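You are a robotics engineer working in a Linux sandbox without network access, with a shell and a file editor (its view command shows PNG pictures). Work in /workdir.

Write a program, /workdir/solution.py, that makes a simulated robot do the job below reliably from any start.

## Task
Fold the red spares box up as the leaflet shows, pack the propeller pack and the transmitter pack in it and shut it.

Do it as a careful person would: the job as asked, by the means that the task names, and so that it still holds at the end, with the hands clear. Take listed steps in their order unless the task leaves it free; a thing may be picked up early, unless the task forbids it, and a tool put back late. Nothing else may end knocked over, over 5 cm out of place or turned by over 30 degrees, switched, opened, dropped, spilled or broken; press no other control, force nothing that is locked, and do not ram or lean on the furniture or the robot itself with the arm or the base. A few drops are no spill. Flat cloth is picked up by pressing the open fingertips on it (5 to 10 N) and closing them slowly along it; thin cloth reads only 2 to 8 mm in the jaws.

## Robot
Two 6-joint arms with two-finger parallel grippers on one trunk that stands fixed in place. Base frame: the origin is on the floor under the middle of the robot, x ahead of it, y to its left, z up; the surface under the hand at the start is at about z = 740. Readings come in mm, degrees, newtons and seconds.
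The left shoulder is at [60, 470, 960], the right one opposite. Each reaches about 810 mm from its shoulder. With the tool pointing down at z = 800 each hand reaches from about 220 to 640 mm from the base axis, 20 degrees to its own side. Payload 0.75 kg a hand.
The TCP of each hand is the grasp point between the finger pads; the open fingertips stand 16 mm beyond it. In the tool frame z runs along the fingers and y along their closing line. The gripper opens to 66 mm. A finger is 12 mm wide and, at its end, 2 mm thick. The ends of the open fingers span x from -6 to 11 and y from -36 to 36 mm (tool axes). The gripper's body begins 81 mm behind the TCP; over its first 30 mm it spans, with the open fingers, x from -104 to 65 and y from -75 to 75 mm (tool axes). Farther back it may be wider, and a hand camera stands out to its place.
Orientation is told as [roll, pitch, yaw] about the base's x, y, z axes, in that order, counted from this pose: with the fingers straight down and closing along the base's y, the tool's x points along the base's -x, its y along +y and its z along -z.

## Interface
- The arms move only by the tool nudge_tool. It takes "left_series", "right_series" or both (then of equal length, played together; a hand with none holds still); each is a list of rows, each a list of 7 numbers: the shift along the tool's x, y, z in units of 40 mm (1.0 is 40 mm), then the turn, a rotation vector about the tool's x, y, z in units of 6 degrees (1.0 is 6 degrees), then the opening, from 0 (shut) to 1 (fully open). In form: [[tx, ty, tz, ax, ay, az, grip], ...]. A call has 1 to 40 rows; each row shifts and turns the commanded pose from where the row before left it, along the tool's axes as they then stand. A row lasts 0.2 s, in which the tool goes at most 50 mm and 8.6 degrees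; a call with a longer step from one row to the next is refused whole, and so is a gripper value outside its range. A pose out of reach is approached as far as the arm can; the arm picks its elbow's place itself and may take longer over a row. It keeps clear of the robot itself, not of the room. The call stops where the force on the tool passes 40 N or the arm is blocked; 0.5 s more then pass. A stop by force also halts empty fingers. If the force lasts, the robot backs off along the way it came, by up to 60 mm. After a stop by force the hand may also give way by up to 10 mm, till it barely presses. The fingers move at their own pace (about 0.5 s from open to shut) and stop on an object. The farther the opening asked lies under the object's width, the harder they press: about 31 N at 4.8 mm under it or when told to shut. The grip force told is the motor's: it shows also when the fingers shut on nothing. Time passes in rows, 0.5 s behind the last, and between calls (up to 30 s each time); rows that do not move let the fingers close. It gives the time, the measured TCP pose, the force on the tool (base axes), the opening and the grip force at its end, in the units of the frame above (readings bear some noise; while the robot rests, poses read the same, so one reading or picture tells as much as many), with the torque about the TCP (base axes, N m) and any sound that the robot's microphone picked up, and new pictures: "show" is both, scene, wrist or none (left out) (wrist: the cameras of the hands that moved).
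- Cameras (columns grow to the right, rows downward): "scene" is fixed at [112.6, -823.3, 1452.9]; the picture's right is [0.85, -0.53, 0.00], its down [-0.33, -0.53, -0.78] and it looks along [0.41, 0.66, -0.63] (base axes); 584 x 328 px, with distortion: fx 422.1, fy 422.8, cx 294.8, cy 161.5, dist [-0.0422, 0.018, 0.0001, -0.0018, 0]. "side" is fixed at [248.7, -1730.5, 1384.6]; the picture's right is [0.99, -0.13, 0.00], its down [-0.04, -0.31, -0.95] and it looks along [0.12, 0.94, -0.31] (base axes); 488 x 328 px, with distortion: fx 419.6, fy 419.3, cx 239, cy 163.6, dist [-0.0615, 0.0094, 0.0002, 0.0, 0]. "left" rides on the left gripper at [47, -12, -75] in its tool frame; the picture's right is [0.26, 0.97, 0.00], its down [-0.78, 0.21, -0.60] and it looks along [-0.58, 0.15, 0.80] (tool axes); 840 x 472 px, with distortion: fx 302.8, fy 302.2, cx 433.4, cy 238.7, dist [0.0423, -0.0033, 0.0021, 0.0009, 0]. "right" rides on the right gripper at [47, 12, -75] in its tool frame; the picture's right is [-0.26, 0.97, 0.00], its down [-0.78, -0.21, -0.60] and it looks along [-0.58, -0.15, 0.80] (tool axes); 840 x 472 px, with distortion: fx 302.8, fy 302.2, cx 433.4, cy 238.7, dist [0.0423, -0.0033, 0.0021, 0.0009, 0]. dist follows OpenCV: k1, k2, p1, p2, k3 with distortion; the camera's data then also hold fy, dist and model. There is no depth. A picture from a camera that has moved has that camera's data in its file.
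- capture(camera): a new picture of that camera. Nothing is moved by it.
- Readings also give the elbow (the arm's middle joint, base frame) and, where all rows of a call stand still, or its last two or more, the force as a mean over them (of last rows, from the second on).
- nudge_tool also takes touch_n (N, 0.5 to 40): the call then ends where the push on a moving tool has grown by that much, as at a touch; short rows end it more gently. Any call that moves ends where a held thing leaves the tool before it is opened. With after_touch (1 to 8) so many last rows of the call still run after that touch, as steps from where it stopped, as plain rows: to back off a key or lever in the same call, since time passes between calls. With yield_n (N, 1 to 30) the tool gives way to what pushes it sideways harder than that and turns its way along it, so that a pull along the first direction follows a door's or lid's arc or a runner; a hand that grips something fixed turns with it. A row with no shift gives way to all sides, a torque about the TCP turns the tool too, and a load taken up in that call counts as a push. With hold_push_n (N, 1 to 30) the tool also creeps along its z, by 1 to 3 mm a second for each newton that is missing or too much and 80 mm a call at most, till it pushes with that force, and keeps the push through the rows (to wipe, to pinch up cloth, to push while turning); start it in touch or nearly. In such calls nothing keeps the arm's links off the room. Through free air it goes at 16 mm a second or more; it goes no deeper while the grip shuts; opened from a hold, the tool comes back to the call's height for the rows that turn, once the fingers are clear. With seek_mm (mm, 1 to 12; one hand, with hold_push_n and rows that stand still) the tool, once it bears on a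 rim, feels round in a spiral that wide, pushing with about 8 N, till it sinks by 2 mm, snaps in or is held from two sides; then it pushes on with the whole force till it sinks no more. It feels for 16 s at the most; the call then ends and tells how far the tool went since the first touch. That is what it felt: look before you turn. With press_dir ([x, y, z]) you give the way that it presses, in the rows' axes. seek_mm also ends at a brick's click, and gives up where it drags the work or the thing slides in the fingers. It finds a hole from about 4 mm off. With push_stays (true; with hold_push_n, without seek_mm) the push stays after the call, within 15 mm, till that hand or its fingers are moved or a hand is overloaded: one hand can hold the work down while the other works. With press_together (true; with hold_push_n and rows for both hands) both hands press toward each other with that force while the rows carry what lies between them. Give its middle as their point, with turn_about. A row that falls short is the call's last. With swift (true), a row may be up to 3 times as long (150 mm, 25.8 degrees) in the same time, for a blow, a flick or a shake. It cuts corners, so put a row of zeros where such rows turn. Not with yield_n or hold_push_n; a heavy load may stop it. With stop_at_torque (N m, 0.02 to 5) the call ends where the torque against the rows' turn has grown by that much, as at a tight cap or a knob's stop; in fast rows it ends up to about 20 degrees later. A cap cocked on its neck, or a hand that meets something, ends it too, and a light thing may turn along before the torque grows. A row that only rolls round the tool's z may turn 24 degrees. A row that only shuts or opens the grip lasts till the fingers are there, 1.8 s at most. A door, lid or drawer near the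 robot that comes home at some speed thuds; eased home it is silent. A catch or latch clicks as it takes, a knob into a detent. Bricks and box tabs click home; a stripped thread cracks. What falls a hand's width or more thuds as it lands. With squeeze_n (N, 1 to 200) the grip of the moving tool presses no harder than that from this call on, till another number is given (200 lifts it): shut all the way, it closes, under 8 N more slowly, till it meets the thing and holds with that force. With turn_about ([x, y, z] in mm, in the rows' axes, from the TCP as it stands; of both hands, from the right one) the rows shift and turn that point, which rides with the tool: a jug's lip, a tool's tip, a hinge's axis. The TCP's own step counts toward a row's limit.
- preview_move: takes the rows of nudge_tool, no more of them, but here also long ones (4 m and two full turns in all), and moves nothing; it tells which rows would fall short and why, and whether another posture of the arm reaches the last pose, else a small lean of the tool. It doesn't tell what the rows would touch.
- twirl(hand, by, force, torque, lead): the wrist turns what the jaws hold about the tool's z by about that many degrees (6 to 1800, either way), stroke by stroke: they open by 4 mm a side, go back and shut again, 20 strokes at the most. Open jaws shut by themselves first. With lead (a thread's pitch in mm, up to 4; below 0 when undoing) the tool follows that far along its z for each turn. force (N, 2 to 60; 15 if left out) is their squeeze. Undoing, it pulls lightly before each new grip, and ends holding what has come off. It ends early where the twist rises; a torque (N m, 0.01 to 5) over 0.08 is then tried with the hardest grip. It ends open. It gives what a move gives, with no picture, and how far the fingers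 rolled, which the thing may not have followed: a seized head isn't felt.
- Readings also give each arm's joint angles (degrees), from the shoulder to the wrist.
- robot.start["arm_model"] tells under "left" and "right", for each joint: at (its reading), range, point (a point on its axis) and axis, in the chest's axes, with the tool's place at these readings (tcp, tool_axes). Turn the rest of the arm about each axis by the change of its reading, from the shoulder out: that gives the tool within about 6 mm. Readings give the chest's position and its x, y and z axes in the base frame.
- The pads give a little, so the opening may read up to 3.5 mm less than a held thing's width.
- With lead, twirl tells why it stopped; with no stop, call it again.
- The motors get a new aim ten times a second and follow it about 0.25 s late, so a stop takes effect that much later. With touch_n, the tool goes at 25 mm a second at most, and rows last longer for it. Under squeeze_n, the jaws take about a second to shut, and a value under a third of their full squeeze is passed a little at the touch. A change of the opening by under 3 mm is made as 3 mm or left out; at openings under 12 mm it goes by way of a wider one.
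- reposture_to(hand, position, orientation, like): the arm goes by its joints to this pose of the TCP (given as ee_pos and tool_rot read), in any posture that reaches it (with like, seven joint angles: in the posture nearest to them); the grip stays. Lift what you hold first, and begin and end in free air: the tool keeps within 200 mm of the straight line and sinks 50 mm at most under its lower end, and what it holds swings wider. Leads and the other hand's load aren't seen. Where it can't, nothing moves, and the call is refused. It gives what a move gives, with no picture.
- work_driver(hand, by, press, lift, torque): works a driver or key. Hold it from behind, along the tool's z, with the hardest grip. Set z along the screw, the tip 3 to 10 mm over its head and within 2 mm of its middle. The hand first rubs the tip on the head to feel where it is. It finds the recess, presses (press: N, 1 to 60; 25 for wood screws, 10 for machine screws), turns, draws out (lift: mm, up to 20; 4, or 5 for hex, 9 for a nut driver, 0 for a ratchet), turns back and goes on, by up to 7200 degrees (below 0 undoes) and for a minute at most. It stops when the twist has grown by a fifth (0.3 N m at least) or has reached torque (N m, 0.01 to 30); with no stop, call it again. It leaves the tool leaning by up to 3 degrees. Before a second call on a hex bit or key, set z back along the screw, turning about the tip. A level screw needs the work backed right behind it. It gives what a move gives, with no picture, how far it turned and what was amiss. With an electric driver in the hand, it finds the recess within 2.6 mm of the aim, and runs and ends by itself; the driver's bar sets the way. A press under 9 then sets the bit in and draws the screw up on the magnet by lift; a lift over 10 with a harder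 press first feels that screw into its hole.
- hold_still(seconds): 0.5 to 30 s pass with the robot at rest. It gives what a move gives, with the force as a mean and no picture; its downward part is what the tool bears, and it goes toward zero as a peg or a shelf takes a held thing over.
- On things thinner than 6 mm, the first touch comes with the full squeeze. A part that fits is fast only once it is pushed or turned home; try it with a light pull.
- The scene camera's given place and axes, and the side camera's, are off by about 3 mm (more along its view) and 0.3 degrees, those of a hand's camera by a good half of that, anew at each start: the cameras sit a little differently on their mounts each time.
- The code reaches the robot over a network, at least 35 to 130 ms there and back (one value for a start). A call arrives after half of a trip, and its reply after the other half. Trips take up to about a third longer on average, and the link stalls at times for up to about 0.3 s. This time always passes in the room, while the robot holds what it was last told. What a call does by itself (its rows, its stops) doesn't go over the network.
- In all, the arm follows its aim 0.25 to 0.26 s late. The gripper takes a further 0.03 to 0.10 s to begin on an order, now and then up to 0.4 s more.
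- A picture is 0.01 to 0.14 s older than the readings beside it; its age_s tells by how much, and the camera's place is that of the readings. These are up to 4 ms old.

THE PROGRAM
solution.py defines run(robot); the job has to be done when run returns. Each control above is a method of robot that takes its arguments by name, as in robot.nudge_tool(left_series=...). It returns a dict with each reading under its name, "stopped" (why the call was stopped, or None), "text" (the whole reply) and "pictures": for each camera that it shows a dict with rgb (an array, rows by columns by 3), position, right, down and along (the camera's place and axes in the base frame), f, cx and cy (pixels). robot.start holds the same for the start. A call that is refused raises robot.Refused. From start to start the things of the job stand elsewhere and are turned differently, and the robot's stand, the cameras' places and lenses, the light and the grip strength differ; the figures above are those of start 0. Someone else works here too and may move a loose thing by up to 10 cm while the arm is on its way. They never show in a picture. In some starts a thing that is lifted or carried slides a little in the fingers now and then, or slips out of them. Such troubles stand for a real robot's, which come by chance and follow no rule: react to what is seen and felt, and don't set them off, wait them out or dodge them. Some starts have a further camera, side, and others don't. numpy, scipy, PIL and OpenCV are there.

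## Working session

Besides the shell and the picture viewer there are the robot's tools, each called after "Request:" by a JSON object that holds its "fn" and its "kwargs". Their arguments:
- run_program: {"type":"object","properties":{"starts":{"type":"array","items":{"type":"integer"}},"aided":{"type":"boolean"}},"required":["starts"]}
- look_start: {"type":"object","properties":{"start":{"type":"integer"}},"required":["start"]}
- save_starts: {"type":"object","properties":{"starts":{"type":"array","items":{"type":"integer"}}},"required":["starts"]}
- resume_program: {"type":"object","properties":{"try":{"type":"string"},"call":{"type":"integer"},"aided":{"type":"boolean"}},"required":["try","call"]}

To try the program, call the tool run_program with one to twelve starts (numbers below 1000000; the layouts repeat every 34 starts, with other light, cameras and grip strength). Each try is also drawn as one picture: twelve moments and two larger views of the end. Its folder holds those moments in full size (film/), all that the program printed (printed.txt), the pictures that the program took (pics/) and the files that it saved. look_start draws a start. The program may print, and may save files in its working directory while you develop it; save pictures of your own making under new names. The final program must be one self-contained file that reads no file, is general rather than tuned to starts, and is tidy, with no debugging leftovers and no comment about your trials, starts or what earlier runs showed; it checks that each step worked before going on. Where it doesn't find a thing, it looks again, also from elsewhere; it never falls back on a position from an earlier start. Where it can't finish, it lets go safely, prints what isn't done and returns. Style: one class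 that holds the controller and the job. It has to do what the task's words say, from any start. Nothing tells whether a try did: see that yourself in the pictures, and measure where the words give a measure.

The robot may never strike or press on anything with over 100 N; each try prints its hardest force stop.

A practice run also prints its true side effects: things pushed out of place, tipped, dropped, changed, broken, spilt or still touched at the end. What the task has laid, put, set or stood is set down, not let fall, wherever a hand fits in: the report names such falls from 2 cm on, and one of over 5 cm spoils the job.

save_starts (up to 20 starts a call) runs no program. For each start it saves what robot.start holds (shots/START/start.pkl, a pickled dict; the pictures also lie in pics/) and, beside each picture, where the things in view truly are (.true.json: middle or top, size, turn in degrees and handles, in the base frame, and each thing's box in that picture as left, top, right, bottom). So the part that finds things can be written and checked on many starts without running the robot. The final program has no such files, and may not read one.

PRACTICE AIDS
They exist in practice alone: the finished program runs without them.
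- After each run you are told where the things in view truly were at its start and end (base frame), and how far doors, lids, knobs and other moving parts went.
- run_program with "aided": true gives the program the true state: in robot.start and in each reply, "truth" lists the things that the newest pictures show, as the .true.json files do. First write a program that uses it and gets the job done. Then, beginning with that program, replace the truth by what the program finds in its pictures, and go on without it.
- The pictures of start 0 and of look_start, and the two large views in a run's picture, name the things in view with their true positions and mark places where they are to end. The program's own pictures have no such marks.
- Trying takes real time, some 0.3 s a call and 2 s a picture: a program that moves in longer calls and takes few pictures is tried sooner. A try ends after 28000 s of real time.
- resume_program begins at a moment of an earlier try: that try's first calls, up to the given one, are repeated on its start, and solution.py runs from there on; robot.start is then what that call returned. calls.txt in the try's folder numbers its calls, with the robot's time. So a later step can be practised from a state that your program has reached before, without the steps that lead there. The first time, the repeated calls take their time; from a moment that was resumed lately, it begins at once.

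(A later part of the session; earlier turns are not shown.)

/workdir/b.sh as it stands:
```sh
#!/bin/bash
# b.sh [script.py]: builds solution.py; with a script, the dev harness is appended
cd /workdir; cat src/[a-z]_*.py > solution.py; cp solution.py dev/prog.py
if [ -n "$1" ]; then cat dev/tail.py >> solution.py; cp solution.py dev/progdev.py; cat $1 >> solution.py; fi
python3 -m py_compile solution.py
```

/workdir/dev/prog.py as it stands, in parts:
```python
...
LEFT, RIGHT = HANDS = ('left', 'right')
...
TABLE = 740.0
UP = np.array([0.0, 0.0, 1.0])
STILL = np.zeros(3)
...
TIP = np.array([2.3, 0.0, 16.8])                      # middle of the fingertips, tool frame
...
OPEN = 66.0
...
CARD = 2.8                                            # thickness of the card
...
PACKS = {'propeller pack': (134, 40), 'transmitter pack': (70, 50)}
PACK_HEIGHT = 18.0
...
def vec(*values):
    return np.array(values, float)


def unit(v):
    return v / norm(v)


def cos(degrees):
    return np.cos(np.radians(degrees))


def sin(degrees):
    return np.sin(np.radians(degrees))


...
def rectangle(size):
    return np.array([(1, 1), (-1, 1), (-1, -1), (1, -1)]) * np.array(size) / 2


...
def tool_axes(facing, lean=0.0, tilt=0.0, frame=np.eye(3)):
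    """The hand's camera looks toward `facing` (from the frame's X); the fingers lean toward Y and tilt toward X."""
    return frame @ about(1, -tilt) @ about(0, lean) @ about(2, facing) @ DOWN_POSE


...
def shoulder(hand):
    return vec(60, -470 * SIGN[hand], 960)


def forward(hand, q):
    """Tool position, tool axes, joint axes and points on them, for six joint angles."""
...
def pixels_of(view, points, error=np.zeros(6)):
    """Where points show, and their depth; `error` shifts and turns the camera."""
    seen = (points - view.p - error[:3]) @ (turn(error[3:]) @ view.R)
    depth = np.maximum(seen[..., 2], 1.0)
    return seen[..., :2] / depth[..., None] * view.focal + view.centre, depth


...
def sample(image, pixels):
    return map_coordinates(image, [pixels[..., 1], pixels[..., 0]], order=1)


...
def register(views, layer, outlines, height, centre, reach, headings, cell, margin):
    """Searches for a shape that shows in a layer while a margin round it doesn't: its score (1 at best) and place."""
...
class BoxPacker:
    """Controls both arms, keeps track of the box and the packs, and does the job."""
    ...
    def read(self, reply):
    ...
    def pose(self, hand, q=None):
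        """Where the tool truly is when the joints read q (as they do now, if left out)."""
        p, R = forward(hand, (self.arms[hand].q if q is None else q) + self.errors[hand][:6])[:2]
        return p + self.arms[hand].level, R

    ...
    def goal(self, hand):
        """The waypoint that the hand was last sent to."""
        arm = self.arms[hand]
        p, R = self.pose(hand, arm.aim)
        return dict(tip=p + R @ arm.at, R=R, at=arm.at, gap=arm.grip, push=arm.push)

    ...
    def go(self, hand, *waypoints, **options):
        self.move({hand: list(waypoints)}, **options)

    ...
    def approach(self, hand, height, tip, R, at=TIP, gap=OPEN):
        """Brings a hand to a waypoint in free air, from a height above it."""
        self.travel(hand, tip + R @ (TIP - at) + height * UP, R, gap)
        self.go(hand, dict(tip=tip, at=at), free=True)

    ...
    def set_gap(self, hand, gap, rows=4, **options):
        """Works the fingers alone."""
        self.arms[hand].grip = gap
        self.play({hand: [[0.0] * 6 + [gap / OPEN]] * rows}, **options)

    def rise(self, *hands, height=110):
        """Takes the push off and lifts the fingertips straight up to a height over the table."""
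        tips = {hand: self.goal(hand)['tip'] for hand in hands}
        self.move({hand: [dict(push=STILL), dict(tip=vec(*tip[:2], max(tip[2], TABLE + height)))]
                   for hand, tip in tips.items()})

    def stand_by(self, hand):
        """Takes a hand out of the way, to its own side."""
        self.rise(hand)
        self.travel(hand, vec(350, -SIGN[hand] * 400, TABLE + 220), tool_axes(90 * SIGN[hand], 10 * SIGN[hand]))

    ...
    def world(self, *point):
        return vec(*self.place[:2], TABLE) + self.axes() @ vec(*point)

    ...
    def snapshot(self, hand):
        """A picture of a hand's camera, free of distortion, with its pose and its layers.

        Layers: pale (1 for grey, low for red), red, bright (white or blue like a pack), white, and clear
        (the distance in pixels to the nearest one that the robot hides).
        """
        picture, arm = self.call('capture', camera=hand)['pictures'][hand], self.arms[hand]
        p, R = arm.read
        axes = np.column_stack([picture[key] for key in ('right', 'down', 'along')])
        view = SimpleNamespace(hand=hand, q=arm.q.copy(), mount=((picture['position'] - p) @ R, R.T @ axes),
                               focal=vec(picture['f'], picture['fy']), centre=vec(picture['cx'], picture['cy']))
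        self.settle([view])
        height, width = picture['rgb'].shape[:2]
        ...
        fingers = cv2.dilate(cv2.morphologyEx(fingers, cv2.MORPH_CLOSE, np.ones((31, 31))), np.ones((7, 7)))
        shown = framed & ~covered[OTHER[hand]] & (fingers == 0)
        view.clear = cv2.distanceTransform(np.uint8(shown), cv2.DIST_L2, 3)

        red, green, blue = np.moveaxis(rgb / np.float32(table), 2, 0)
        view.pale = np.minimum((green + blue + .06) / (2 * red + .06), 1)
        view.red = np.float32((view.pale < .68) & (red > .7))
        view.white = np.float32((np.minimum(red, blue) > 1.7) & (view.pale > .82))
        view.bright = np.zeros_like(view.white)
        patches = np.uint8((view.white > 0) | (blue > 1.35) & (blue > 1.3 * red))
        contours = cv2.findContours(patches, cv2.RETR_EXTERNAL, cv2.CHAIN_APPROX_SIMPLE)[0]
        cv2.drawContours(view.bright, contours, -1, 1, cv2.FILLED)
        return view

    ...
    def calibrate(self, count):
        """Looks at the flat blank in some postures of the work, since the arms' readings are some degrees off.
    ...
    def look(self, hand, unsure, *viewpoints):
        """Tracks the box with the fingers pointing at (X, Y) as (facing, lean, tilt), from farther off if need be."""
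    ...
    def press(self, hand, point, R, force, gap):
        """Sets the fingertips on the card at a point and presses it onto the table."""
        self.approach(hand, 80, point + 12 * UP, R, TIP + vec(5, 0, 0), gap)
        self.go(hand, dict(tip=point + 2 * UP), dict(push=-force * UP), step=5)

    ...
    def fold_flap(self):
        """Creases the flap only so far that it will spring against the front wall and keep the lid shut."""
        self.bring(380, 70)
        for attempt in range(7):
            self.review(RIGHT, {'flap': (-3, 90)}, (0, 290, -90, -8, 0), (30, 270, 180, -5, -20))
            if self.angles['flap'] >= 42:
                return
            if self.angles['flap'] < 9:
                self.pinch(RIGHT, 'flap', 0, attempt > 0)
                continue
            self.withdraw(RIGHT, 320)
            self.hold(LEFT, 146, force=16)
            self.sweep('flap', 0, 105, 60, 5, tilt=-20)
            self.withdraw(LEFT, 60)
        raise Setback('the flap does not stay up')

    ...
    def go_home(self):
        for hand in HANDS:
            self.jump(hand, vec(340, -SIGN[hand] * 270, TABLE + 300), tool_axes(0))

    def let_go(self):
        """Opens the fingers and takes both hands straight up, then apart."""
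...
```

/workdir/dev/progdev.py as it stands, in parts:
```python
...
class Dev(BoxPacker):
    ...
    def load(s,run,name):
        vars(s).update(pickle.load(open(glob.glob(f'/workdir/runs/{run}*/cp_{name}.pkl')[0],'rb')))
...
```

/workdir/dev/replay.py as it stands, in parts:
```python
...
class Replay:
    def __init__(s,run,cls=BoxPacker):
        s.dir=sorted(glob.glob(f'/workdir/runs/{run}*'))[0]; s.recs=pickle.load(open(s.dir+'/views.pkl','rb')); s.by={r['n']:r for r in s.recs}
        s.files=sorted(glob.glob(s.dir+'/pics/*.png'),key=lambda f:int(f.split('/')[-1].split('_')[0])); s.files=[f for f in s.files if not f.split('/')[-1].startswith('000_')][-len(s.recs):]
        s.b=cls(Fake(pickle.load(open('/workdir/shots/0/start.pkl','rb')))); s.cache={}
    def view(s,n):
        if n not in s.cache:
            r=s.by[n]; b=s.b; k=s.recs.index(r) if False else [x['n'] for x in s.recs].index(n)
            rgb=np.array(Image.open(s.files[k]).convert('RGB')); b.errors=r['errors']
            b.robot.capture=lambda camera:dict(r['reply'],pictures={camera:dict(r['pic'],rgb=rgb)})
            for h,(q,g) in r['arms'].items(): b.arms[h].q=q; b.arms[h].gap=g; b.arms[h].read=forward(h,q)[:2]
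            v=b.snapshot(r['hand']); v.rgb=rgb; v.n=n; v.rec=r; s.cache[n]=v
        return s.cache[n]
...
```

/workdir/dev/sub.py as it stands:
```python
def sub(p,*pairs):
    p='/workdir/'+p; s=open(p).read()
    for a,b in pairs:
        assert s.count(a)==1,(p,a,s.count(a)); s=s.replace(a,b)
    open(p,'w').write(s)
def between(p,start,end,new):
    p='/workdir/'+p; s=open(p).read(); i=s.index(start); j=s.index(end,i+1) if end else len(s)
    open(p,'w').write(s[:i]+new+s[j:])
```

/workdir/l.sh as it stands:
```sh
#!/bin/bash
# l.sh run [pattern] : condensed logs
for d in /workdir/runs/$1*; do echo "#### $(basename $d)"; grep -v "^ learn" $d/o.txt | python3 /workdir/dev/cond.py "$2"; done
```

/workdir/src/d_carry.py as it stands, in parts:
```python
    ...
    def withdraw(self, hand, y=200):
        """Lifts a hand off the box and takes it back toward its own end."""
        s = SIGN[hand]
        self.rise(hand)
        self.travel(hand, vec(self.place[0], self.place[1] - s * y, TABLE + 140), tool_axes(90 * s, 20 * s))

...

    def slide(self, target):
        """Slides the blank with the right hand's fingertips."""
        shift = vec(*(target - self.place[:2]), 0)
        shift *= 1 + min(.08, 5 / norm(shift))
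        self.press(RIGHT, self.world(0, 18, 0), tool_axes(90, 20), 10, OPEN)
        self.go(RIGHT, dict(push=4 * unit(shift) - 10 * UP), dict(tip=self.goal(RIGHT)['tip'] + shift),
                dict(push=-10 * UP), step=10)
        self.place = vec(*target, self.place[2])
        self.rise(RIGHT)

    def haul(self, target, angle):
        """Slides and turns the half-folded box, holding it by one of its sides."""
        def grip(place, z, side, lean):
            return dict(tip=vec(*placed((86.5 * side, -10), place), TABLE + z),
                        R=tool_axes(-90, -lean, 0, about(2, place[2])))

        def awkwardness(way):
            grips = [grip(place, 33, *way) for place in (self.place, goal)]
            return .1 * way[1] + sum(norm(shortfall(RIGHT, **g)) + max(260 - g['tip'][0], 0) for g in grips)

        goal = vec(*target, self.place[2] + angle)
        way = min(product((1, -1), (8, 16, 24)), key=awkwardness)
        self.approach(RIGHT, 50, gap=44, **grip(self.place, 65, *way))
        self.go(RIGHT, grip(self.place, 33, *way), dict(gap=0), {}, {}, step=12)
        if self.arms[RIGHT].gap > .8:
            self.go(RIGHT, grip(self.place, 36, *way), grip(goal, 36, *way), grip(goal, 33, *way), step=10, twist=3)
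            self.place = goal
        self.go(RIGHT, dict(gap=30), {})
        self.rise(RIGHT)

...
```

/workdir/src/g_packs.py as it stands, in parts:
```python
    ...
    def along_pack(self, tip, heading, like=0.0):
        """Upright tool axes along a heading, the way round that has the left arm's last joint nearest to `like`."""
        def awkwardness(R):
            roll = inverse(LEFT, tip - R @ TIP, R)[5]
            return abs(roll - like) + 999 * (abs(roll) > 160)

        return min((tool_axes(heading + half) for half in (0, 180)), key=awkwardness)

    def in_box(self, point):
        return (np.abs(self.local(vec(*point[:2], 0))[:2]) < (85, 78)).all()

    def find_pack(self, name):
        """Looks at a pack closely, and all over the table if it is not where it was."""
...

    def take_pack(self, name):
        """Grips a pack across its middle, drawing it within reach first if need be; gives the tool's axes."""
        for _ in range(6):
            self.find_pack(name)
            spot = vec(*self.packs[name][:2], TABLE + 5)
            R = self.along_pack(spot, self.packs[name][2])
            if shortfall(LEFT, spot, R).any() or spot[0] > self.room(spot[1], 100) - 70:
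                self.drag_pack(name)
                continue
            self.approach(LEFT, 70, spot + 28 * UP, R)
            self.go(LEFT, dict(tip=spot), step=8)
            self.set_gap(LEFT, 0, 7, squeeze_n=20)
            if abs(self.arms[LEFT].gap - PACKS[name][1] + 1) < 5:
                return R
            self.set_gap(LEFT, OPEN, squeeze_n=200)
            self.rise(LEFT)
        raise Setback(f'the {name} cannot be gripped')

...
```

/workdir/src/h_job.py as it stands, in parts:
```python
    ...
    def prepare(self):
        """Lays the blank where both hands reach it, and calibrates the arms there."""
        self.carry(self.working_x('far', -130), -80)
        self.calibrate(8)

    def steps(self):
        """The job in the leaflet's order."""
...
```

```bash
cd /workdir; cp -r src src_077; for d in runs/077_*; do echo "$(basename $d) pinches $(grep -ac '^ pinch' $d/o.txt) clicks $(grep -a heard $d/o.txt | sed 's/.*heard//' | tr '\n' ' ')"; grep -a "Setback\|STOP\|out of reac\|FAILED\|NOT FOUND\|HH" $d/o.txt | sed 's/: the force on the tool.*after the/ /' | cut -c1-170; done
```

```text
077_start40 pinches 8 clicks  click, click 
   ! STOP 430 stopped in row 2 (left hand)   ['pinch', 'tip_up', 'go2', 'go', 'move']
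Setback in "fold and lock the front wall": stopped in row 2 (left hand)  stop); the commanded pose is now the measured one
077_start45 pinches 8 clicks  click, click 
077_start47 pinches 7 clicks  click, click 
   ! STOP 399 stopped in row 4 (left hand): the held thing left the tool; the commanded pose is now the measured one ['pinch', 'tip_up', 'go2', 'go', 'move']
Setback in "fold and lock the front wall": stopped in row 4 (left hand): the held thing left the tool; the commanded pose is now the measured one
   ! 402 left hand out of reach row 9 (row 9: joint 5 at its end (1 is at the shoulder); short by 11.0 mm and 0.0 degrees)
While letting go: left hand out of reach, approached as far as the arm can: row 9 (row 9: joint 5 at its end (1 is at the shoulder); short by 11.0 mm and 0.0 degrees)
077_start49 pinches 9 clicks  click, click 
   ! STOP 670 stopped in row 5 (right hand)  ['pinch', 'pinch', 'go2', 'go', 'move']
Setback in "fold the near wing": stopped in row 5 (right hand)  stop); the commanded pose is now the measured one
077_start57 pinches 9 clicks  click, click 
077_start58 pinches 9 clicks  click, click 
   ! STOP 585 stopped in row 3 (right hand)  ['pinch', 'tip_up', 'go2', 'go', 'move']
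Setback in "fold the far wing": stopped in row 3 (right hand)  stop); the commanded pose is now the measured one
077_start60 pinches 6 clicks  click, click 
077_start61 pinches 7 clicks  click, click 
   ! STOP 334 stopped in row 7 (right hand)  ['carry', 'slide', 'go2', 'go', 'move']
Setback in "fold the front ears": stopped in row 7 (right hand)  stop); the commanded pose is now the measured one
077_start62 pinches 12 clicks  click, click 
   ! STOP 80 stopped in row 4 (right hand)  ['carry', 'slide', 'go2', 'go', 'move']
Setback in "bring the blank within reach": stopped in row 4 (right hand)  stop); the commanded pose is now the measured one
077_start63 pinches 7 clicks  click, click 
077_start64 pinches 8 clicks  click, click 
   ! 181 HH3 ['pinch', 'pinch', 'go2', 'go']
077_start67 pinches 8 clicks  click, click 
```

View /workdir/runs/077_start62/film.png

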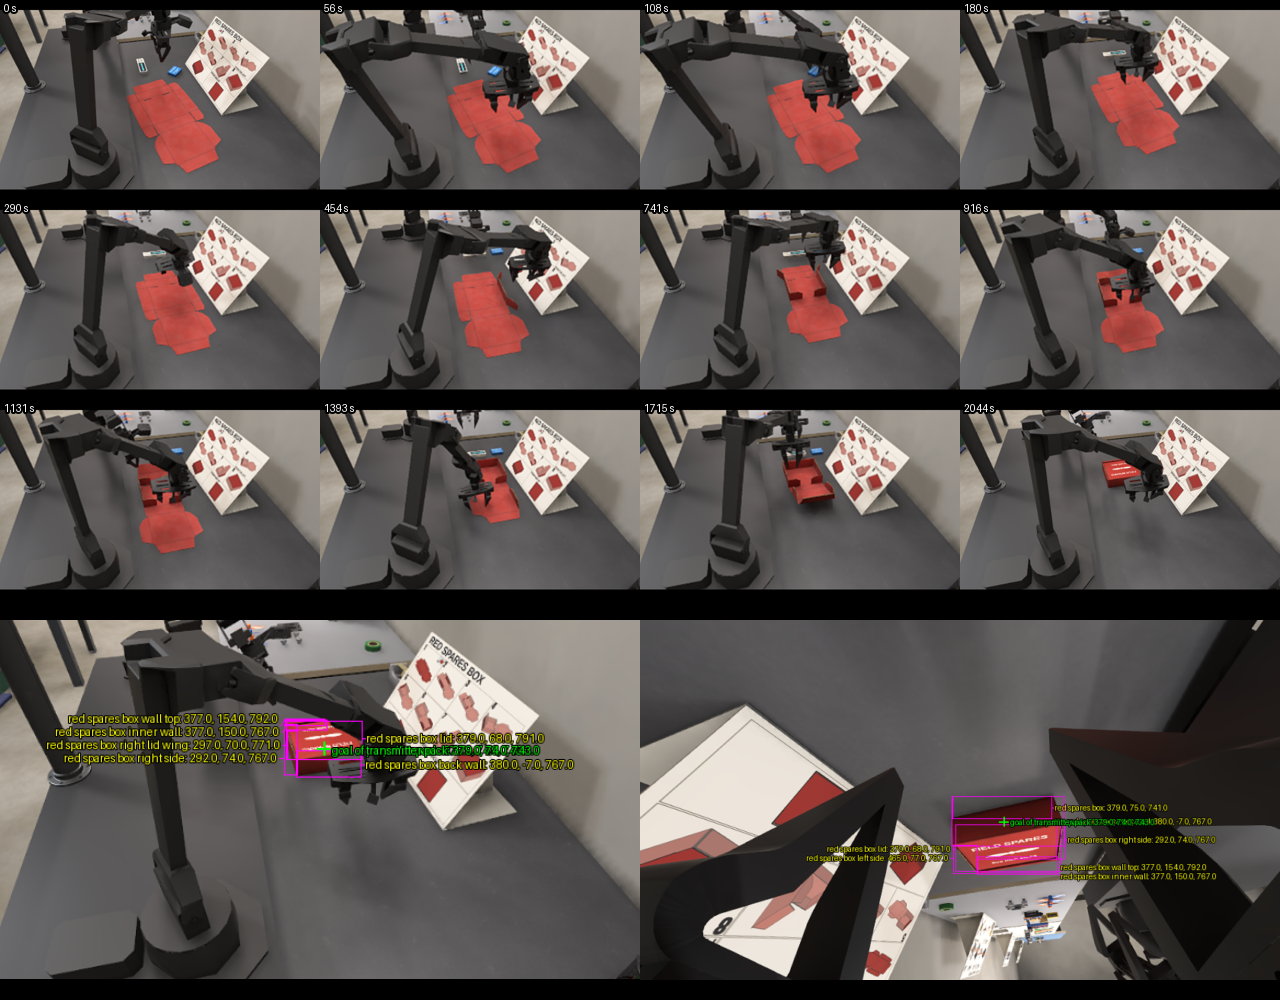

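```bash
cd /workdir && grep -a -B3 -A8 "STOP 80" runs/077_start62/o.txt | cut -c1-150; echo; grep -a -B3 -A8 "STOP 334" runs/077_start61/o.txt | cut -c1-150; echo; grep -a -B5 -A2 "HH3" runs/077_start64/o.txt | cut -c1-150; grep -a -h " F[lr] " runs/07[57]_*/o.txt | sed 's/.*\] \[/[/' | sort | uniq -c
```

```text
 pack 72 tran [525. 291.   0.] [ 1.  4. -1.]
== 1 at call 72 t=None cpu=5
 see 76 r  134/141 [ 337.3 -152.5  192.2] e[1.3 3.5 0.2] 
   ! STOP 80 stopped in row 4 (right hand): the force on the tool passed its limit at 40 N (the readings are from after the ['carry', 'slide', 'go2', 
Setback in "bring the blank within reach": stopped in row 4 (right hand): the force on the tool passed its limit at 40 N (the readings are from after 
   jump 84 left ['whole', 'persist', 'let_go', 'go_home']
   jump 85 right ['whole', 'persist', 'let_go', 'go_home']
 see 90 r  144/154 [ 343.2 -146.   191.8] e[1.2 4.  0.8] 
 see 97 r  139/148 [363.8 -79.9 190.9] e[ 0.8  5.1 -0.1] 
 see 111 r  141/149 [365.1 -79.9 183.5] e[0.1 4.1 0.5] 
 see 118 r  142/147 [376.2 -78.3 183.1] e[0.2 4.7 0.1] 
== 2 at call 158 t=None cpu=12

 see 324 r  328/331 [375.1 -26.6 179.2] e[-1.9  3.4  0.2] nbe=89/90 fbe=90/90
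== 5 at call 326 t=679.0 cpu=40
 see 330 r  171/171 [375.4 -26.9 179.3] e[-1.6  3.1  0.3] 
   ! STOP 334 stopped in row 7 (right hand): the force on the tool passed its limit at 40 N (the readings are from after the ['carry', 'slide', 'go2',
Setback in "fold the front ears": stopped in row 7 (right hand): the force on the tool passed its limit at 40 N (the readings are from after the stop)
   jump 338 left ['whole', 'persist', 'let_go', 'go_home']
   jump 339 right ['whole', 'persist', 'let_go', 'go_home']
 see 344 r  168/168 [374.4   6.4 179.1] e[-1.6  3.4  1.1] 
 see 351 r  168/170 [375.4  19.8 179. ] e[-1.6  2.8  1. ] 
 see 357 l  328/333 [375.1  20.1 178.8] e[-1.9  3.1  0.8] nfe=-24/-22 ffe=-27/-28
 see 382 l  342/350 [372.8  18.5 179.5] e[-2.2  2.5  0.5] nfe=86/86 ffe=86/85
== 6 at call 384 t=817.0 cpu=47

 see 106 r  139/149 [387.  -80.7 183.4] e[3.  0.3 0.4] 
== 2 at call 146 t=None cpu=12
 see 150 r  252/276 [385.8 -79.9 183.3] e[1.8 1.1 0.3] fs=-1/0 ffe=-0/-0 fbe=-0/0
 pinch 163 level 1.7
 see 167 r  223/261 [367.8 -81.9 182.6] e[ 1.8  1.1 -0.4] fs=8/8 ffe=-0/0 fbe=-0/0
   ! 181 HH3 ['pinch', 'pinch', 'go2', 'go']
 pinch 181 level 1.8
 see 185 r  224/259 [354.9 -83.4 181.8] e[ 1.9  1.6 -0.2] fs=18/17 ffe=-1/-0 fbe=-1/0
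     11 ['tip_up', 'go2', 'go']
```

```bash
cd /workdir && cat > /tmp/p.py <<'E'
def script(s):
    s.load('077_start62','1'); s.read(s.robot.start); s.go_home(); s.stand_by(LEFT)
    def slide(shift,N,T,lean):
        s.look(RIGHT, {}, (0, 95, -90, -12, 0)); p0=s.place.copy(); shift=vec(*shift,0); F=[]
        try:
            s.press(RIGHT, s.world(0, 18, 0), tool_axes(90, lean), N, OPEN); F.append(s.arms[RIGHT].force)
            a=s.goal(RIGHT)['tip']
            for t in (.25,.5,1):
                s.go(RIGHT, dict(push=T * unit(shift) - N * UP), dict(tip=a + shift*t), step=10,rest=False); F.append(s.arms[RIGHT].force)
            s.go(RIGHT,dict(push=-N*UP))
        except Setback as e: s.let_go()
        s.rise(RIGHT); s.place=s.place+shift; s.look(RIGHT, {}, (0, 95, -90, -12, 0))
        print('SL',shift[:2],N,T,lean,'moved',s.place-p0,*[np.round(f) for f in F])
    for N,T,lean in (10,4,20),(7,3,20),(7,4,20),(7,3,8),(10,6,20):
        slide((30,70),N,T,lean); slide((-30,-70),10,4,20)
E
./b.sh /tmp/p.py
```

```text
(no output)
```

Request:
{"fn": "resume_program", "kwargs": {"try": "runs/077_start62", "call": 72, "aided": true}}

```text
start 62: the program ran to its end; ended at 334 s after 124 calls; force stops 0; side effects: none; picture: runs/078_start62/film.png
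truly, at the start (base frame, mm): red spares box middle [336.0, -156.0, 741.0], turned -168.0 degrees; propeller pack middle [290.0, 179.0, 749.0], turned 91.0 degrees; red spares box inside top [336.0, -158.0, 743.0], turned -168.0 degrees; transmitter pack middle [455.0, 88.0, 749.0], turned 44.0 degrees; red spares box front wall middle [314.0, -51.0, 741.0], turned to -0.0 degrees (shut 90.0, open 0.0); red spares box right side middle [226.0, -180.0, 741.0], turned to 0.0 degrees (shut 90.0, open 0.0); red spares box wall top middle [308.0, -23.0, 741.0], turned to -0.0 degrees (shut 90.0, open 0.0); red spares box left side middle [446.0, -133.0, 741.0], turned to 0.0 degrees (shut 90.0, open 0.0); red spares box back wall middle [358.0, -261.0, 741.0], turned to -0.0 degrees (shut 90.0, open 0.0); red spares box right front ear middle [204.0, -74.0, 741.0], turned to -0.0 degrees (shut 90.0, open 0.0); red spares box inner wall middle [302.0, 5.0, 741.0], turned to -0.0 degrees (shut 90.0, open 0.0); red spares box left front ear middle [423.0, -28.0, 741.0], turned to -0.0 degrees (shut 90.0, open 0.0); red spares box right back ear middle [249.0, -284.0, 741.0], turned to 0.0 degrees (shut 90.0, open 0.0); red spares box left back ear middle [468.0, -238.0, 741.0], turned to 0.0 degrees (shut 90.0, open 0.0); red spares box lid middle [379.0, -361.0, 741.0], turned to 0.0 degrees (shut 90.0, open 0.0); red spares box right lid wing middle [281.0, -385.0, 741.0], turned to 0.0 degrees (shut 90.0, open 0.0)
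truly, at the end (base frame, mm): red spares box middle [363.0, -130.0, 741.0], turned 179.0 degrees; propeller pack middle [383.0, 287.0, 749.0], turned 180.0 degrees; red spares box inside top [363.0, -131.0, 743.0], turned 179.0 degrees; transmitter pack middle [524.0, 287.0, 749.0], turned 1.0 degrees; red spares box back wall middle [361.0, -237.0, 742.0], turned to 0.0 degrees (shut 90.0, open 0.0); red spares box lid middle [360.0, -339.0, 742.0], turned to -0.0 degrees (shut 90.0, open 0.0); red spares box right back ear middle [249.0, -235.0, 742.0], turned to 0.2 degrees (shut 90.0, open 0.0); red spares box right lid wing middle [258.0, -341.0, 742.0], turned to 0.2 degrees (shut 90.0, open 0.0); red spares box left back ear middle [473.0, -238.0, 742.0], turned to 0.3 degrees (shut 90.0, open 0.0); red spares box left lid wing middle [462.0, -344.0, 742.0], turned to 0.1 degrees (shut 90.0, open 0.0); red spares box lid flap middle [359.0, -436.0, 742.0], turned to 0.0 degrees (shut 90.0, open 0.0); red spares box right side middle [251.0, -128.0, 742.0], turned to 0.3 degrees (shut 90.0, open 0.0); red spares box left side middle [475.0, -131.0, 742.0], turned to 0.4 degrees (shut 90.0, open 0.0); red spares box front wall middle [364.0, -22.0, 742.0], turned to 0.1 degrees (shut 90.0, open 0.0); red spares box right front ear middle [252.0, -21.0, 742.0], turned to -0.0 degrees (shut 90.0, open 0.0); red spares box left front ear middle [476.0, -24.0, 742.0], turned to -0.0 degrees (shut 90.0, open 0.0)
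truly, parts that move: red spares box front wall turns from 90 (shut) to 0 (open) degrees: -0 at the start, -0 to 0.2 on the way, 0.1 at the end; red spares box right side turns from 90 (shut) to 0 (open) degrees: 0 at the start, 0 to 0.4 on the way, 0.3 at the end; red spares box wall top turns from 90 (shut) to 0 (open) degrees: -0 at the start, -0 to -0 on the way, 0 at the end; red spares box left side turns from 90 (shut) to 0 (open) degrees: 0 at the start, 0 to 0.4 on the way, 0.4 at the end; red spares box back wall turns from 90 (shut) to 0 (open) degrees: -0 at the start, -0 to -0 on the way, 0 at the end; red spares box right front ear turns from 90 (shut) to 0 (open) degrees: -0 at the start, -0 to -0 on the way, -0 at the end; red spares box inner wall turns from 90 (shut) to 0 (open) degrees: -0 at the start, -0 to -0 on the way, 0 at the end; red spares box left front ear turns from 90 (shut) to 0 (open) degrees: -0 at the start, -0 to -0 on the way, -0 at the end
```

```bash
cd /workdir && grep -a "^SL\|STOP\|Error\|SETBACK" runs/078_start62/o.txt | cut -c1-200
```

```text
SL [30. 70.] 10 4 20 moved [30.1 67.4 -1.4] [-0.  2.  9.] [-6. -7. 13.] [-7. -9. 17.] [ -7. -10.  14.]
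SL [-30. -70.] 10 4 20 moved [-23.4 -60.3  -0.8] [-1. -0.  9.] [5. 8. 6.] [6. 7. 6.] [5. 7. 6.]
SL [30. 70.] 7 3 20 moved [29.9 63.1 -1.8] [0. 2. 7.] [-7. -8. 13.] [-6. -8. 10.] [-6. -8. 12.]
SL [-30. -70.] 10 4 20 moved [-27.  -60.6  -0.8] [4. 5. 8.] [7. 8. 6.] [6. 7. 5.] [6. 8. 6.]
SL [30. 70.] 7 4 20 moved [29.1 63.2 -2.1] [-1.  1.  6.] [-5. -6.  6.] [ -6. -10.  12.] [-5. -6.  6.]
SL [-30. -70.] 10 4 20 moved [-24.6 -59.2  -0.3] [ 4.  5. 10.] [7. 8. 6.] [7. 8. 6.] [5. 8. 4.]
SL [30. 70.] 7 3 8 moved [31.4 65.4 -2.3] [-3. -2.  4.] [-6. -9. 12.] [ -6. -10.  11.] [-5. -8. 12.]
SL [-30. -70.] 10 4 20 moved [-25.7 -59.8  -0.9] [-2. -1.  8.] [6. 9. 6.] [7. 8. 5.] [6. 7. 5.]
SL [30. 70.] 10 6 20 moved [32.5 65.5 -2.1] [1. 4. 8.] [ -7. -10.  13.] [-5. -7.  8.] [ -7. -10.  14.]
SL [-30. -70.] 10 4 20 moved [-26.5 -58.7  -0.3] [-0.  1. 10.] [7. 9. 5.] [7. 8. 6.] [7. 8. 3.]
```

```bash
cd /workdir && python3 - <<'E'
import sys; sys.path.insert(0,'dev')
from sub import *
between('src/d_carry.py','    def slide(','    def haul(','''    def slide(self, target):
        """Slides the blank with the right hand's fingertips; pushing away from the shoulder adds to their pressure."""
        spot, shift = self.world(0, 18, 0), vec(*(target - self.place[:2]), 0)
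        shift *= 1 + min(.1, 7 / norm(shift))
        force = 7 if shift @ (spot - shoulder(RIGHT)) > 0 else 10
        self.press(RIGHT, spot, tool_axes(90, 20), force, OPEN)
        self.go(RIGHT, dict(push=4 * unit(shift) - force * UP), dict(tip=self.goal(RIGHT)['tip'] + shift),
                dict(push=-force * UP), step=10)
        self.place = vec(*target, self.place[2])
        self.rise(RIGHT)

''')
sub('src/h_job.py',("        self.calibrate(8)\n","        self.calibrate(8)\n        self.withdraw(LEFT, 310)\n"))
import pickle,glob,numpy as np
for r in sorted(glob.glob('runs/07[357]_start*')):
    try: V=pickle.load(open(r+'/views.pkl','rb'))
    except Exception: continue
    out=[]
    for name in 'propeller pack','transmitter pack','box':
        last=None
        for v in V:
            t=v['T'].get(name)
            if not t: continue
            p=np.array(t['centre'][:2])
            if last is not None and np.linalg.norm(p-last)>8 and (name!='box' or v['n']<75): out.append(f"{name[0]}{v['n']}:{np.linalg.norm(p-last):.0f}")
            last=p
    print(r[5:],' '.join(out))
E
```

```text
073_start0 p52:147 p797:186 t70:119 t831:286
073_start1 p47:72 p61:265 p815:191 t74:97 t88:191 t849:290
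073_start10 p48:69 p62:183 p796:187 t80:123 t830:283 b48:15
073_start12 p52:156 p791:203 p864:8 t70:120 t825:291
073_start19 p62:74 p878:33 t75:88 t89:204 t878:9
073_start2 p844:265 p910:383 t49:124 t63:121 t878:277 t910:359
073_start3 p52:42 p800:186 t65:141 t79:28 t834:279
073_start4 p52:176 t65:84 t79:298
073_start6 p52:54 t70:77
073_start7 p65:187 p79:200 t52:154
073_start8 p58:78 p709:184 p782:9 t76:202 t743:284
073_start9 p52:145 p812:185 p885:9 t65:77 t79:139 t846:287 t885:8
075_start14 p52:40 p728:188 p801:9 t65:61 t79:60 t762:285
075_start15 p52:36 p1364:188 p1437:13 t65:62 t79:122 t1398:286 t1437:12
075_start16 p52:139 p716:186 p789:13 t70:123 t750:284 t789:13
075_start17 p52:24 p724:194 p807:8 t65:154 t79:69 t752:79 t768:314
075_start18 p52:180 p782:188 p855:10 t65:66 t79:165 t816:285 t855:8
075_start19 p62:74 p850:188 t75:88 t89:205 t878:88 t887:65 t903:259
075_start2 p781:267 t49:125 t63:121 t815:281
075_start20 p78:44 p806:220 t60:112 t840:254
075_start21 p52:42 p813:189 t65:114 t79:100 t847:285 b65:23
075_start4 p52:177 p772:192 t65:86 t79:300 t806:290
075_start6 p52:54 p730:195 p803:10 t70:77 t764:294 t803:9
075_start7 p65:185 p79:203 p799:99 p825:110 t52:153 t859:252
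077_start40 p52:57 p773:192 p846:11 t70:80 t807:292 t846:9
077_start45 p52:100 p801:70 p817:247 p890:13 t70:194 t851:275 t890:12
077_start47 p52:37 p757:185 t791:277 b65:105 b72:23
077_start49 p52:37 p830:192 t65:64 t79:125 t864:289
077_start57 p52:71 p789:186 p871:8 t70:80 t816:61 t832:282
077_start58 p52:172 p810:213 t844:311 b65:48
077_start60 p52:176 p708:180 p781:14 t65:93 t79:192 t742:281 t781:13
077_start61 p52:66 p748:94 p764:279 t65:60 t79:27 t798:289
077_start62 p52:143 p862:195 t70:211 t896:293
077_start63 p70:102 p734:218 p807:9 t52:165 t768:260
077_start64 p65:162 p79:146 p757:205 t52:146 t791:245
077_start67 p52:98 p775:187 p848:8 t70:204 t809:282
```

```bash
cd /workdir && ./l.sh 077_start47 1,2 | sed -n '3,22p' | cut -c1-110; echo; ./l.sh 077_start45 13 | grep -a -A12 "^12@" | cut -c1-130; echo; ./l.sh 075_start19 14 | grep -a -A14 "^13@" | cut -c1-130
```

```text
 pack 40 prop [345. 288.  35.] [2. 2. 0.]
 pack 54 prop [382. 291.   0.] [2. 3. 0.]
1@54
 see 58 r  137/144 [466.7  23.1 178.9] e[ 2.7  2.1 -0.1]
 see 65 r  149/166 [401.1 -58.5 179. ] e[ 2.1  2.5 -0. ]
 see 72 r  137/146 [387.6 -76.4 179.3] e[2.6 2.6 0.3]
2@112
3@168 . | p1.7 | fs10 | fs47 | fs89 ffe-21 fbe-21
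4@247 . | . | . | . | p1.0 | ns11 | ns46 | ns89 nfe-23 nbe-23
5@298 . | . | . | nbe-23 fbe-21 | nbe89 fbe89
6@342 . | . | nfe-23 ffe-21 | nfe85 ffe86
7@493 . | . | . | . | p1.1 | iw=0/5 | ! 397 Fl -6.  14.3 29.4 tip_up go2 go | ! STOP 399 stopped in row 4 (lef
8@558 . | . | . | p1.5 | fwi13 | fwi53 | fwi99
9@638 . | . | . | p1.2 | nw9 | nw39 | nw51 | nw96
10@687 . | . | . | p1.5 | flap14 | flap52
11@691 nbe89 fbe89
12@729 . | bw22 nw=95/90 | bw41 nw=95/90
13@763 bw41 nw=95/90 | p | p | . | p
14@797 bw41 nw=95/90 | t | t | . | t
15@832 bw41 nw=95/90 | bw88 lid=99/94 nw=95/90

12@779 wt=79/90 iw=100/89 | wt=79/90 iw=100/89 bw23 nw=97/90 | wt=79/90 iw=100/89 bw42 nw=97/90
 see 785 l  229/283 [386.2  89.8 182.2] e[-2.8  5.8  0.2] wt=79/90 iw=100/89 bw=41/42 lid=1/0 nw=97/90
 pack 789 prop [389. 289.   0.] [-5.  6.  0.]
 pack 793 prop [389. 289.   0.] [-5.  6.  0.]
 pack 803 prop [391. 358.   0.] [-5.  5.  0.]
 see 819 l  96/265 [386.5  89.8 182.1] e[-2.5  5.8  0.1] wt=79/90 iw=100/89 bw=41/42 lid=1/0 nw=97/90
 pack 823 prop [384.3 110.8   2. ] [-3.7  4.8  0. ]
13@823
14@857 wt=79/90 iw=100/89 bw42 nw=97/90 | pack 833 tran [527. 289.   0.] [-5.  7.  1.] | pack 837 tran [527. 289.   0.] [-5.  7.  
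15@892 wt=79/90 iw=100/89 bw42 nw=97/90 | wt=79/92 iw=100/87 bw88 lid=98/93 nw=97/90

13@856 wt=79/86 iw=100/93 bw41 nw=96/90 | p | p | . | p
 see 862 l  234/286 [387.1  77.  180.8] e[-2.9 -2.  -0.2] wt=79/86 iw=100/93 bw=41/41 lid=0/0 nw=96/90
 pack 866 tran [525. 289.   0.] [-3. -3.  0.]
 pack 870 tran [525. 289.   0.] [-3. -3.  0.]
 pack 880 tran [588. 227. 173.] [-3. -3.  0.]
 pack 889 tran [528.4 255.6 174. ] [-3.6 -2.4  1. ]
 see 905 l  237/285 [387.1  77.1 180.7] e[-2.9 -1.9 -0.3] wt=79/86 iw=100/93 bw=41/41 lid=1/0 nw=96/90
 pack 909 tran [384.6  40.    0. ] [-4.4 -2.   0. ]
14@909
15@944 wt=79/86 iw=100/93 bw41 nw=96/90 | wt=79/91 iw=100/89 bw88 lid=99/94 nw=96/90
```

```bash
cd /workdir && python3 - <<'E'
import sys; sys.path.insert(0,'dev')
from sub import *
sub('src/g_packs.py',
("    def take_pack(self, name):",'''    def off_middle(self, name):
        """How far a pack between the fingers lies from where it was seen, for it may have been moved since."""
        place = self.packs[name]
        top = PACK_HEIGHT + CARD * self.in_box(place)
        found = register([self.snapshot(LEFT)], 'bright', [rectangle(PACKS[name])], top, place[:2], 70, place[2:], 1, 7)
        return norm(found[1] - place)

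    def take_pack(self, name):'''),
("        for _ in range(6):\n            self.find_pack(name)\n            spot = vec(*self.packs[name][:2], TABLE + 5)","        for attempt in range(7):\n            self.find_pack(name)\n            spot = vec(*self.packs[name][:2], TABLE + 5)"),
("            if abs(self.arms[LEFT].gap - PACKS[name][1] + 1) < 5:\n","            if abs(self.arms[LEFT].gap - PACKS[name][1] + 1) < 5 and (attempt > 3 or self.off_middle(name) < 12):\n"))
E
cat > /tmp/p.py <<'E'
def script(s):
    s.load('077_start45','12'); s.read(s.robot.start); s.go_home(); s.stand_by(RIGHT)
    for name in PACKS:
        for off in 0,0,0,14,-14,30,-30,55,-55:
            if abs(off)>PACKS[name][0]/2: continue
            s.find_pack(name); pl=s.packs[name].copy(); pl[:2]+=off*vec(cos(pl[2]),sin(pl[2])); true=s.packs[name]; s.packs[name]=pl
            spot=vec(*pl[:2],TABLE+5); R=s.along_pack(spot,pl[2])
            s.approach(LEFT,70,spot+28*UP,R); s.go(LEFT,dict(tip=spot),step=8); s.set_gap(LEFT,0,7,squeeze_n=20)
            print('OFF',name[:4],off,pl,'gap',s.arms[LEFT].gap,'->',round(s.off_middle(name),1),s.n)
            s.set_gap(LEFT,OPEN,squeeze_n=200); s.rise(LEFT); s.packs[name]=true
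E
./b.sh /tmp/p.py
```

```text
(no output)
```

Request:
{"fn": "resume_program", "kwargs": {"try": "runs/077_start45", "call": 779, "aided": true}}

```text
start 45: the program ran to its end; ended at 2089 s after 180 calls; force stops 0; side effects: none; picture: runs/079_start45/film.png
truly, at the start (base frame, mm): red spares box middle [455.0, -167.0, 741.0], turned -159.0 degrees; propeller pack middle [332.0, 204.0, 749.0], turned -63.0 degrees; red spares box inside top [455.0, -168.0, 743.0], turned -159.0 degrees; transmitter pack middle [450.0, 106.0, 749.0], turned 51.0 degrees; red spares box inner wall middle [396.0, -13.0, 741.0], turned to -0.0 degrees (shut 90.0, open 0.0); red spares box wall top middle [406.0, -40.0, 741.0], turned to -0.0 degrees (shut 90.0, open 0.0); red spares box right front ear middle [312.0, -107.0, 741.0], turned to -0.0 degrees (shut 90.0, open 0.0); red spares box front wall middle [416.0, -67.0, 741.0], turned to -0.0 degrees (shut 90.0, open 0.0); red spares box right side middle [350.0, -207.0, 741.0], turned to 0.0 degrees (shut 90.0, open 0.0); red spares box left front ear middle [521.0, -26.0, 741.0], turned to -0.0 degrees (shut 90.0, open 0.0); red spares box right back ear middle [388.0, -307.0, 741.0], turned to 0.0 degrees (shut 90.0, open 0.0); red spares box left side middle [559.0, -127.0, 741.0], turned to 0.0 degrees (shut 90.0, open 0.0); red spares box back wall middle [493.0, -267.0, 741.0], turned to -0.0 degrees (shut 90.0, open 0.0)
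truly, at the end (base frame, mm): red spares box middle [389.0, 84.0, 741.0], turned -178.0 degrees; propeller pack middle [398.0, 353.0, 749.0], turned 0.0 degrees; red spares box inside top [389.0, 83.0, 743.0], turned -178.0 degrees; transmitter pack middle [535.0, 280.0, 749.0], turned 0.0 degrees; red spares box left front ear middle [444.0, 165.0, 767.0], turned to 89.6 degrees (shut 90.0, open 0.0); red spares box wall top middle [387.0, 163.0, 793.0], turned to 90.5 degrees (shut 90.0, open 0.0); red spares box front wall middle [386.0, 166.0, 767.0], turned to 89.4 degrees (shut 90.0, open 0.0); red spares box inner wall middle [387.0, 159.0, 767.0], turned to 88.7 degrees (shut 90.0, open 0.0); red spares box left side middle [476.0, 87.0, 767.0], turned to 89.7 degrees (shut 90.0, open 0.0); red spares box right front ear middle [330.0, 161.0, 767.0], turned to 89.6 degrees (shut 90.0, open 0.0); red spares box lid flap middle [396.0, -147.0, 899.0], turned to 52.2 degrees (shut 90.0, open 0.0); red spares box left back ear middle [449.0, 8.0, 767.0], turned to 90.0 degrees (shut 90.0, open 0.0); red spares box right side middle [303.0, 82.0, 767.0], turned to 90.8 degrees (shut 90.0, open 0.0); tape dispenser middle [813.0, 360.0, 776.0], turned -94.0 degrees; red spares box back wall middle [392.0, -16.0, 759.0], turned to 41.7 degrees (shut 90.0, open 0.0); red spares box right back ear middle [334.0, 4.0, 767.0], turned to 90.0 degrees (shut 90.0, open 0.0)
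truly, parts that move: red spares box inner wall turns from 90 (shut) to 0 (open) degrees: -0 at the start, -0.3 to 108.5 on the way, 88.7 at the end; red spares box wall top turns from 90 (shut) to 0 (open) degrees: -0 at the start, -0.2 to 97.3 on the way, 90.5 at the end; red spares box right front ear turns from 90 (shut) to 0 (open) degrees: -0 at the start, -47.7 to 151.6 on the way, 89.6 at the end; red spares box front wall turns from 90 (shut) to 0 (open) degrees: -0 at the start, -1.1 to 91 on the way, 89.4 at the end; red spares box right side turns from 90 (shut) to 0 (open) degrees: 0 at the start, 0 to 151.5 on the way, 90.8 at the end; red spares box left front ear turns from 90 (shut) to 0 (open) degrees: -0 at the start, -44.2 to 151.9 on the way, 89.6 at the end; red spares box right back ear turns from 90 (shut) to 0 (open) degrees: 0 at the start, -47.6 to 155.7 on the way, 90 at the end; red spares box left side turns from 90 (shut) to 0 (open) degrees: 0 at the start, 0 to 150.7 on the way, 89.7 at the end
```

```bash
cd /workdir && grep -a "^OFF\|STOP\|Error\|SETBACK" runs/079_start45/o.txt | cut -c1-200; ls runs/079_start45/pics | head -8
```

```text
OFF prop 0 [389. 289.   0.] gap 0.0 -> 69.0 792
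OFF prop 0 [391. 358.   0.] gap 38.8 -> 1.0 803
OFF prop 0 [391. 357.   0.] gap 38.8 -> 1.4 814
OFF prop 14 [405. 358.   0.] gap 38.8 -> 74.4 825
OFF prop -14 [377. 357.   0.] gap 38.8 -> 26.0 836
OFF prop 30 [421. 357.   0.] gap 38.8 -> 71.7 847
OFF prop -30 [361.  357.5   1. ] gap 38.8 -> 31.0 858
OFF prop 55 [447. 360.   1.] gap 38.8 -> 71.6 869
OFF prop -55 [337. 358.   1.] gap 38.8 -> 55.0 880
OFF tran 0 [527. 288.   0.] gap 48.6 -> 48.0 891
OFF tran 0 [527. 289.   0.] gap 48.6 -> 48.0 902
OFF tran 0 [528. 289.   0.] gap 48.6 -> 46.0 913
OFF tran 14 [542. 290.   0.] gap 48.6 -> 45.0 924
OFF tran -14 [514. 289.   0.] gap 48.6 -> 14.0 935
OFF tran 30 [559. 288.   0.] gap 48.6 -> 46.0 946
OFF tran -30 [499. 287.   0.] gap 48.6 -> 65.0 957
1005_left.json
1005_left.png
1009_left.json
1009_left.png
1011_left.json
1011_left.png
1016_left.json
1016_left.png
```

```bash
cd /workdir && python3 - <<'E'
import pickle,cv2,numpy as np,glob
V=pickle.load(open('runs/079_start45/views.pkl','rb')); P=sorted(glob.glob('runs/079_start45/pics/*.png'),key=lambda f:int(f.split('/')[-1].split('_')[0]))
print(len(V),len(P),P[0],V[0]['n'])
idx={v['n']:k for k,v in enumerate(V)}
ims=[cv2.resize(cv2.imread(P[idx[n]+len(P)-len(V)]),(504,283)) for n in (803,825,891,946)]
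cv2.imwrite('/tmp/a.png',np.vstack([np.hstack(ims[:2]),np.hstack(ims[2:])]))
E
```

```text
48 49 runs/079_start45/pics/845_left.png 785
```

View /tmp/a.png

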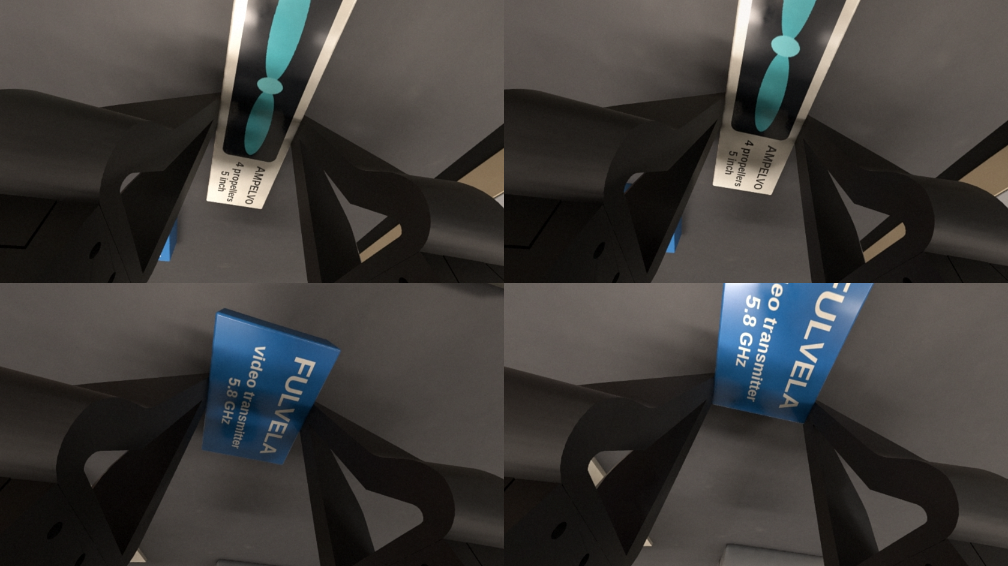

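```bash
cd /workdir && python3 - <<'E'
import sys; sys.path.insert(0,'dev')
from sub import *
between('src/g_packs.py','    def off_middle(','    def take_pack(','''    def off_middle(self, name):
        """How far from its middle a pack is gripped, told by its end in view; it may have been moved meanwhile."""
        view, (length, width) = self.snapshot(LEFT), PACKS[name]
        tip, R = self.tip(LEFT), self.pose(LEFT)[1]
        along, across = np.meshgrid(np.arange(length), np.arange(-width / 2, width / 2 + 1))
        points = tip - along[..., None] * R[:, 0] + across[..., None] * R[:, 1]
        points[..., 2] = TABLE + PACK_HEIGHT + CARD * self.in_box(tip)
        shows = sample(view.shaded, pixels_of(view, points)[0]).sum(axis=0) > 1.5
        end = sliding_window_view(np.r_[shows, [False] * 12], 12).any(axis=1).argmin()
        return abs(end - length / 2)

''')
sub('src/c_see.py',
("        view.bright = np.zeros_like(view.white)\n","        view.shaded = np.float32((np.minimum(red, blue) > 1.4) | (blue > .6) & (blue > 1.4 * red))\n        view.bright = np.zeros_like(view.white)\n"),
("""        Layers: pale (1 for grey, low for red), red, bright (white or blue like a pack), white, and clear
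        (the distance in pixels to the nearest one that the robot hides).""","""        Layers: pale (1 for grey, low for red), red, white, bright (white or blue like a pack), shaded (the same
        in the hand's shadow) and clear (the distance in pixels to the nearest one that the robot hides)."""))
E
./b.sh; cat > /tmp/t.py <<'E'
import sys,pickle,glob,cv2,numpy as np
sys.path.insert(0,'/workdir/dev')
from prog import *
run=sys.argv[1]
V=pickle.load(open(f'/workdir/runs/{run}/views.pkl','rb')); P=sorted(glob.glob(f'/workdir/runs/{run}/pics/*.png'),key=lambda f:int(f.split('/')[-1].split('_')[0]))
for k,v in enumerate(V):
    if v['hand']!='left' or not 30<v['arms']['left'][1]<55: continue
    rep=dict(v['reply'],pictures={'left':dict(v['pic'],rgb=cv2.imread(P[k+len(P)-len(V)])[...,::-1])})
    class Rb:
        start=rep; Refused=KeyError
        def capture(s,camera): return rep
    b=BoxPacker.__new__(BoxPacker); b.robot=Rb(); b.heard=''; b.errors=v['errors']; b.place=v['place']
    b.arms={h:SimpleNamespace(level=STILL,at=TIP,q=q,gap=g,read=forward(h,q)[:2]) for h,(q,g) in v['arms'].items()}
    name='propeller pack' if v['arms']['left'][1]<44 else 'transmitter pack'
    print(v['n'],name[:4],b.off_middle(name),end=' | ')
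E
python3 /tmp/t.py 079_start45
```

```text
803 prop 2.0 | 814 prop 0.0 | 825 prop 62.0 | 836 prop 13.0 | 847 prop 67.0 | 858 prop 31.0 | 869 prop 60.0 | 880 prop 57.0 | 891 tran 1.0 | 902 tran 1.0 | 913 tran 1.0 | 924 tran 15.0 | 935 tran 15.0 | 946 tran 28.0 | 957 tran 33.0 | 
```

```bash
cd /workdir && sed -i "s/^        end = sliding_window_view(np.r_\[shows/        print(); print(''.join('#' if x else '.' for x in shows))\n&/" dev/prog.py && python3 /tmp/t.py 079_start45 | head -10 | cut -c1-140
```

```text
####################.....############################################.................................................................
803 prop 2.0 | 
###################......##########################################...................................................................
814 prop 0.0 | 
#####....................#############################................................................................................
825 prop 62.0 | 
################################################################################......................................................
836 prop 13.0 | 
.......................##############.................................................................................................
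```

```bash
cd /workdir && python3 - <<'E'
import sys; sys.path.insert(0,'dev')
from sub import *
sub('src/g_packs.py',
("np.meshgrid(np.arange(length), np","np.meshgrid(np.arange(length / 2 + 20), np"),
("""        end = sliding_window_view(np.r_[shows, [False] * 12], 12).any(axis=1).argmin()
        return abs(end - length / 2)""","""        return abs(np.flatnonzero(shows).max(initial=0) - length / 2)"""),
("self.off_middle(name) < 12","self.off_middle(name) < 13"))
E
./b.sh; python3 /tmp/t.py 079_start45; echo; awk 'length>120' solution.py | wc -l; wc solution.py; grep -n "open(\|truth\|pickle\|trial" solution.py; cp -r src src_080
```

```text
803 prop 1.0 | 814 prop 1.0 | 825 prop 14.0 | 836 prop 12.0 | 847 prop 31.0 | 858 prop 19.0 | 869 prop 61.0 | 880 prop 19.0 | 891 tran 0.0 | 902 tran 0.0 | 913 tran 2.0 | 924 tran 16.0 | 935 tran 14.0 | 946 tran 29.0 | 957 tran 19.0 | 
0
 1551 10050 81128 solution.py
```

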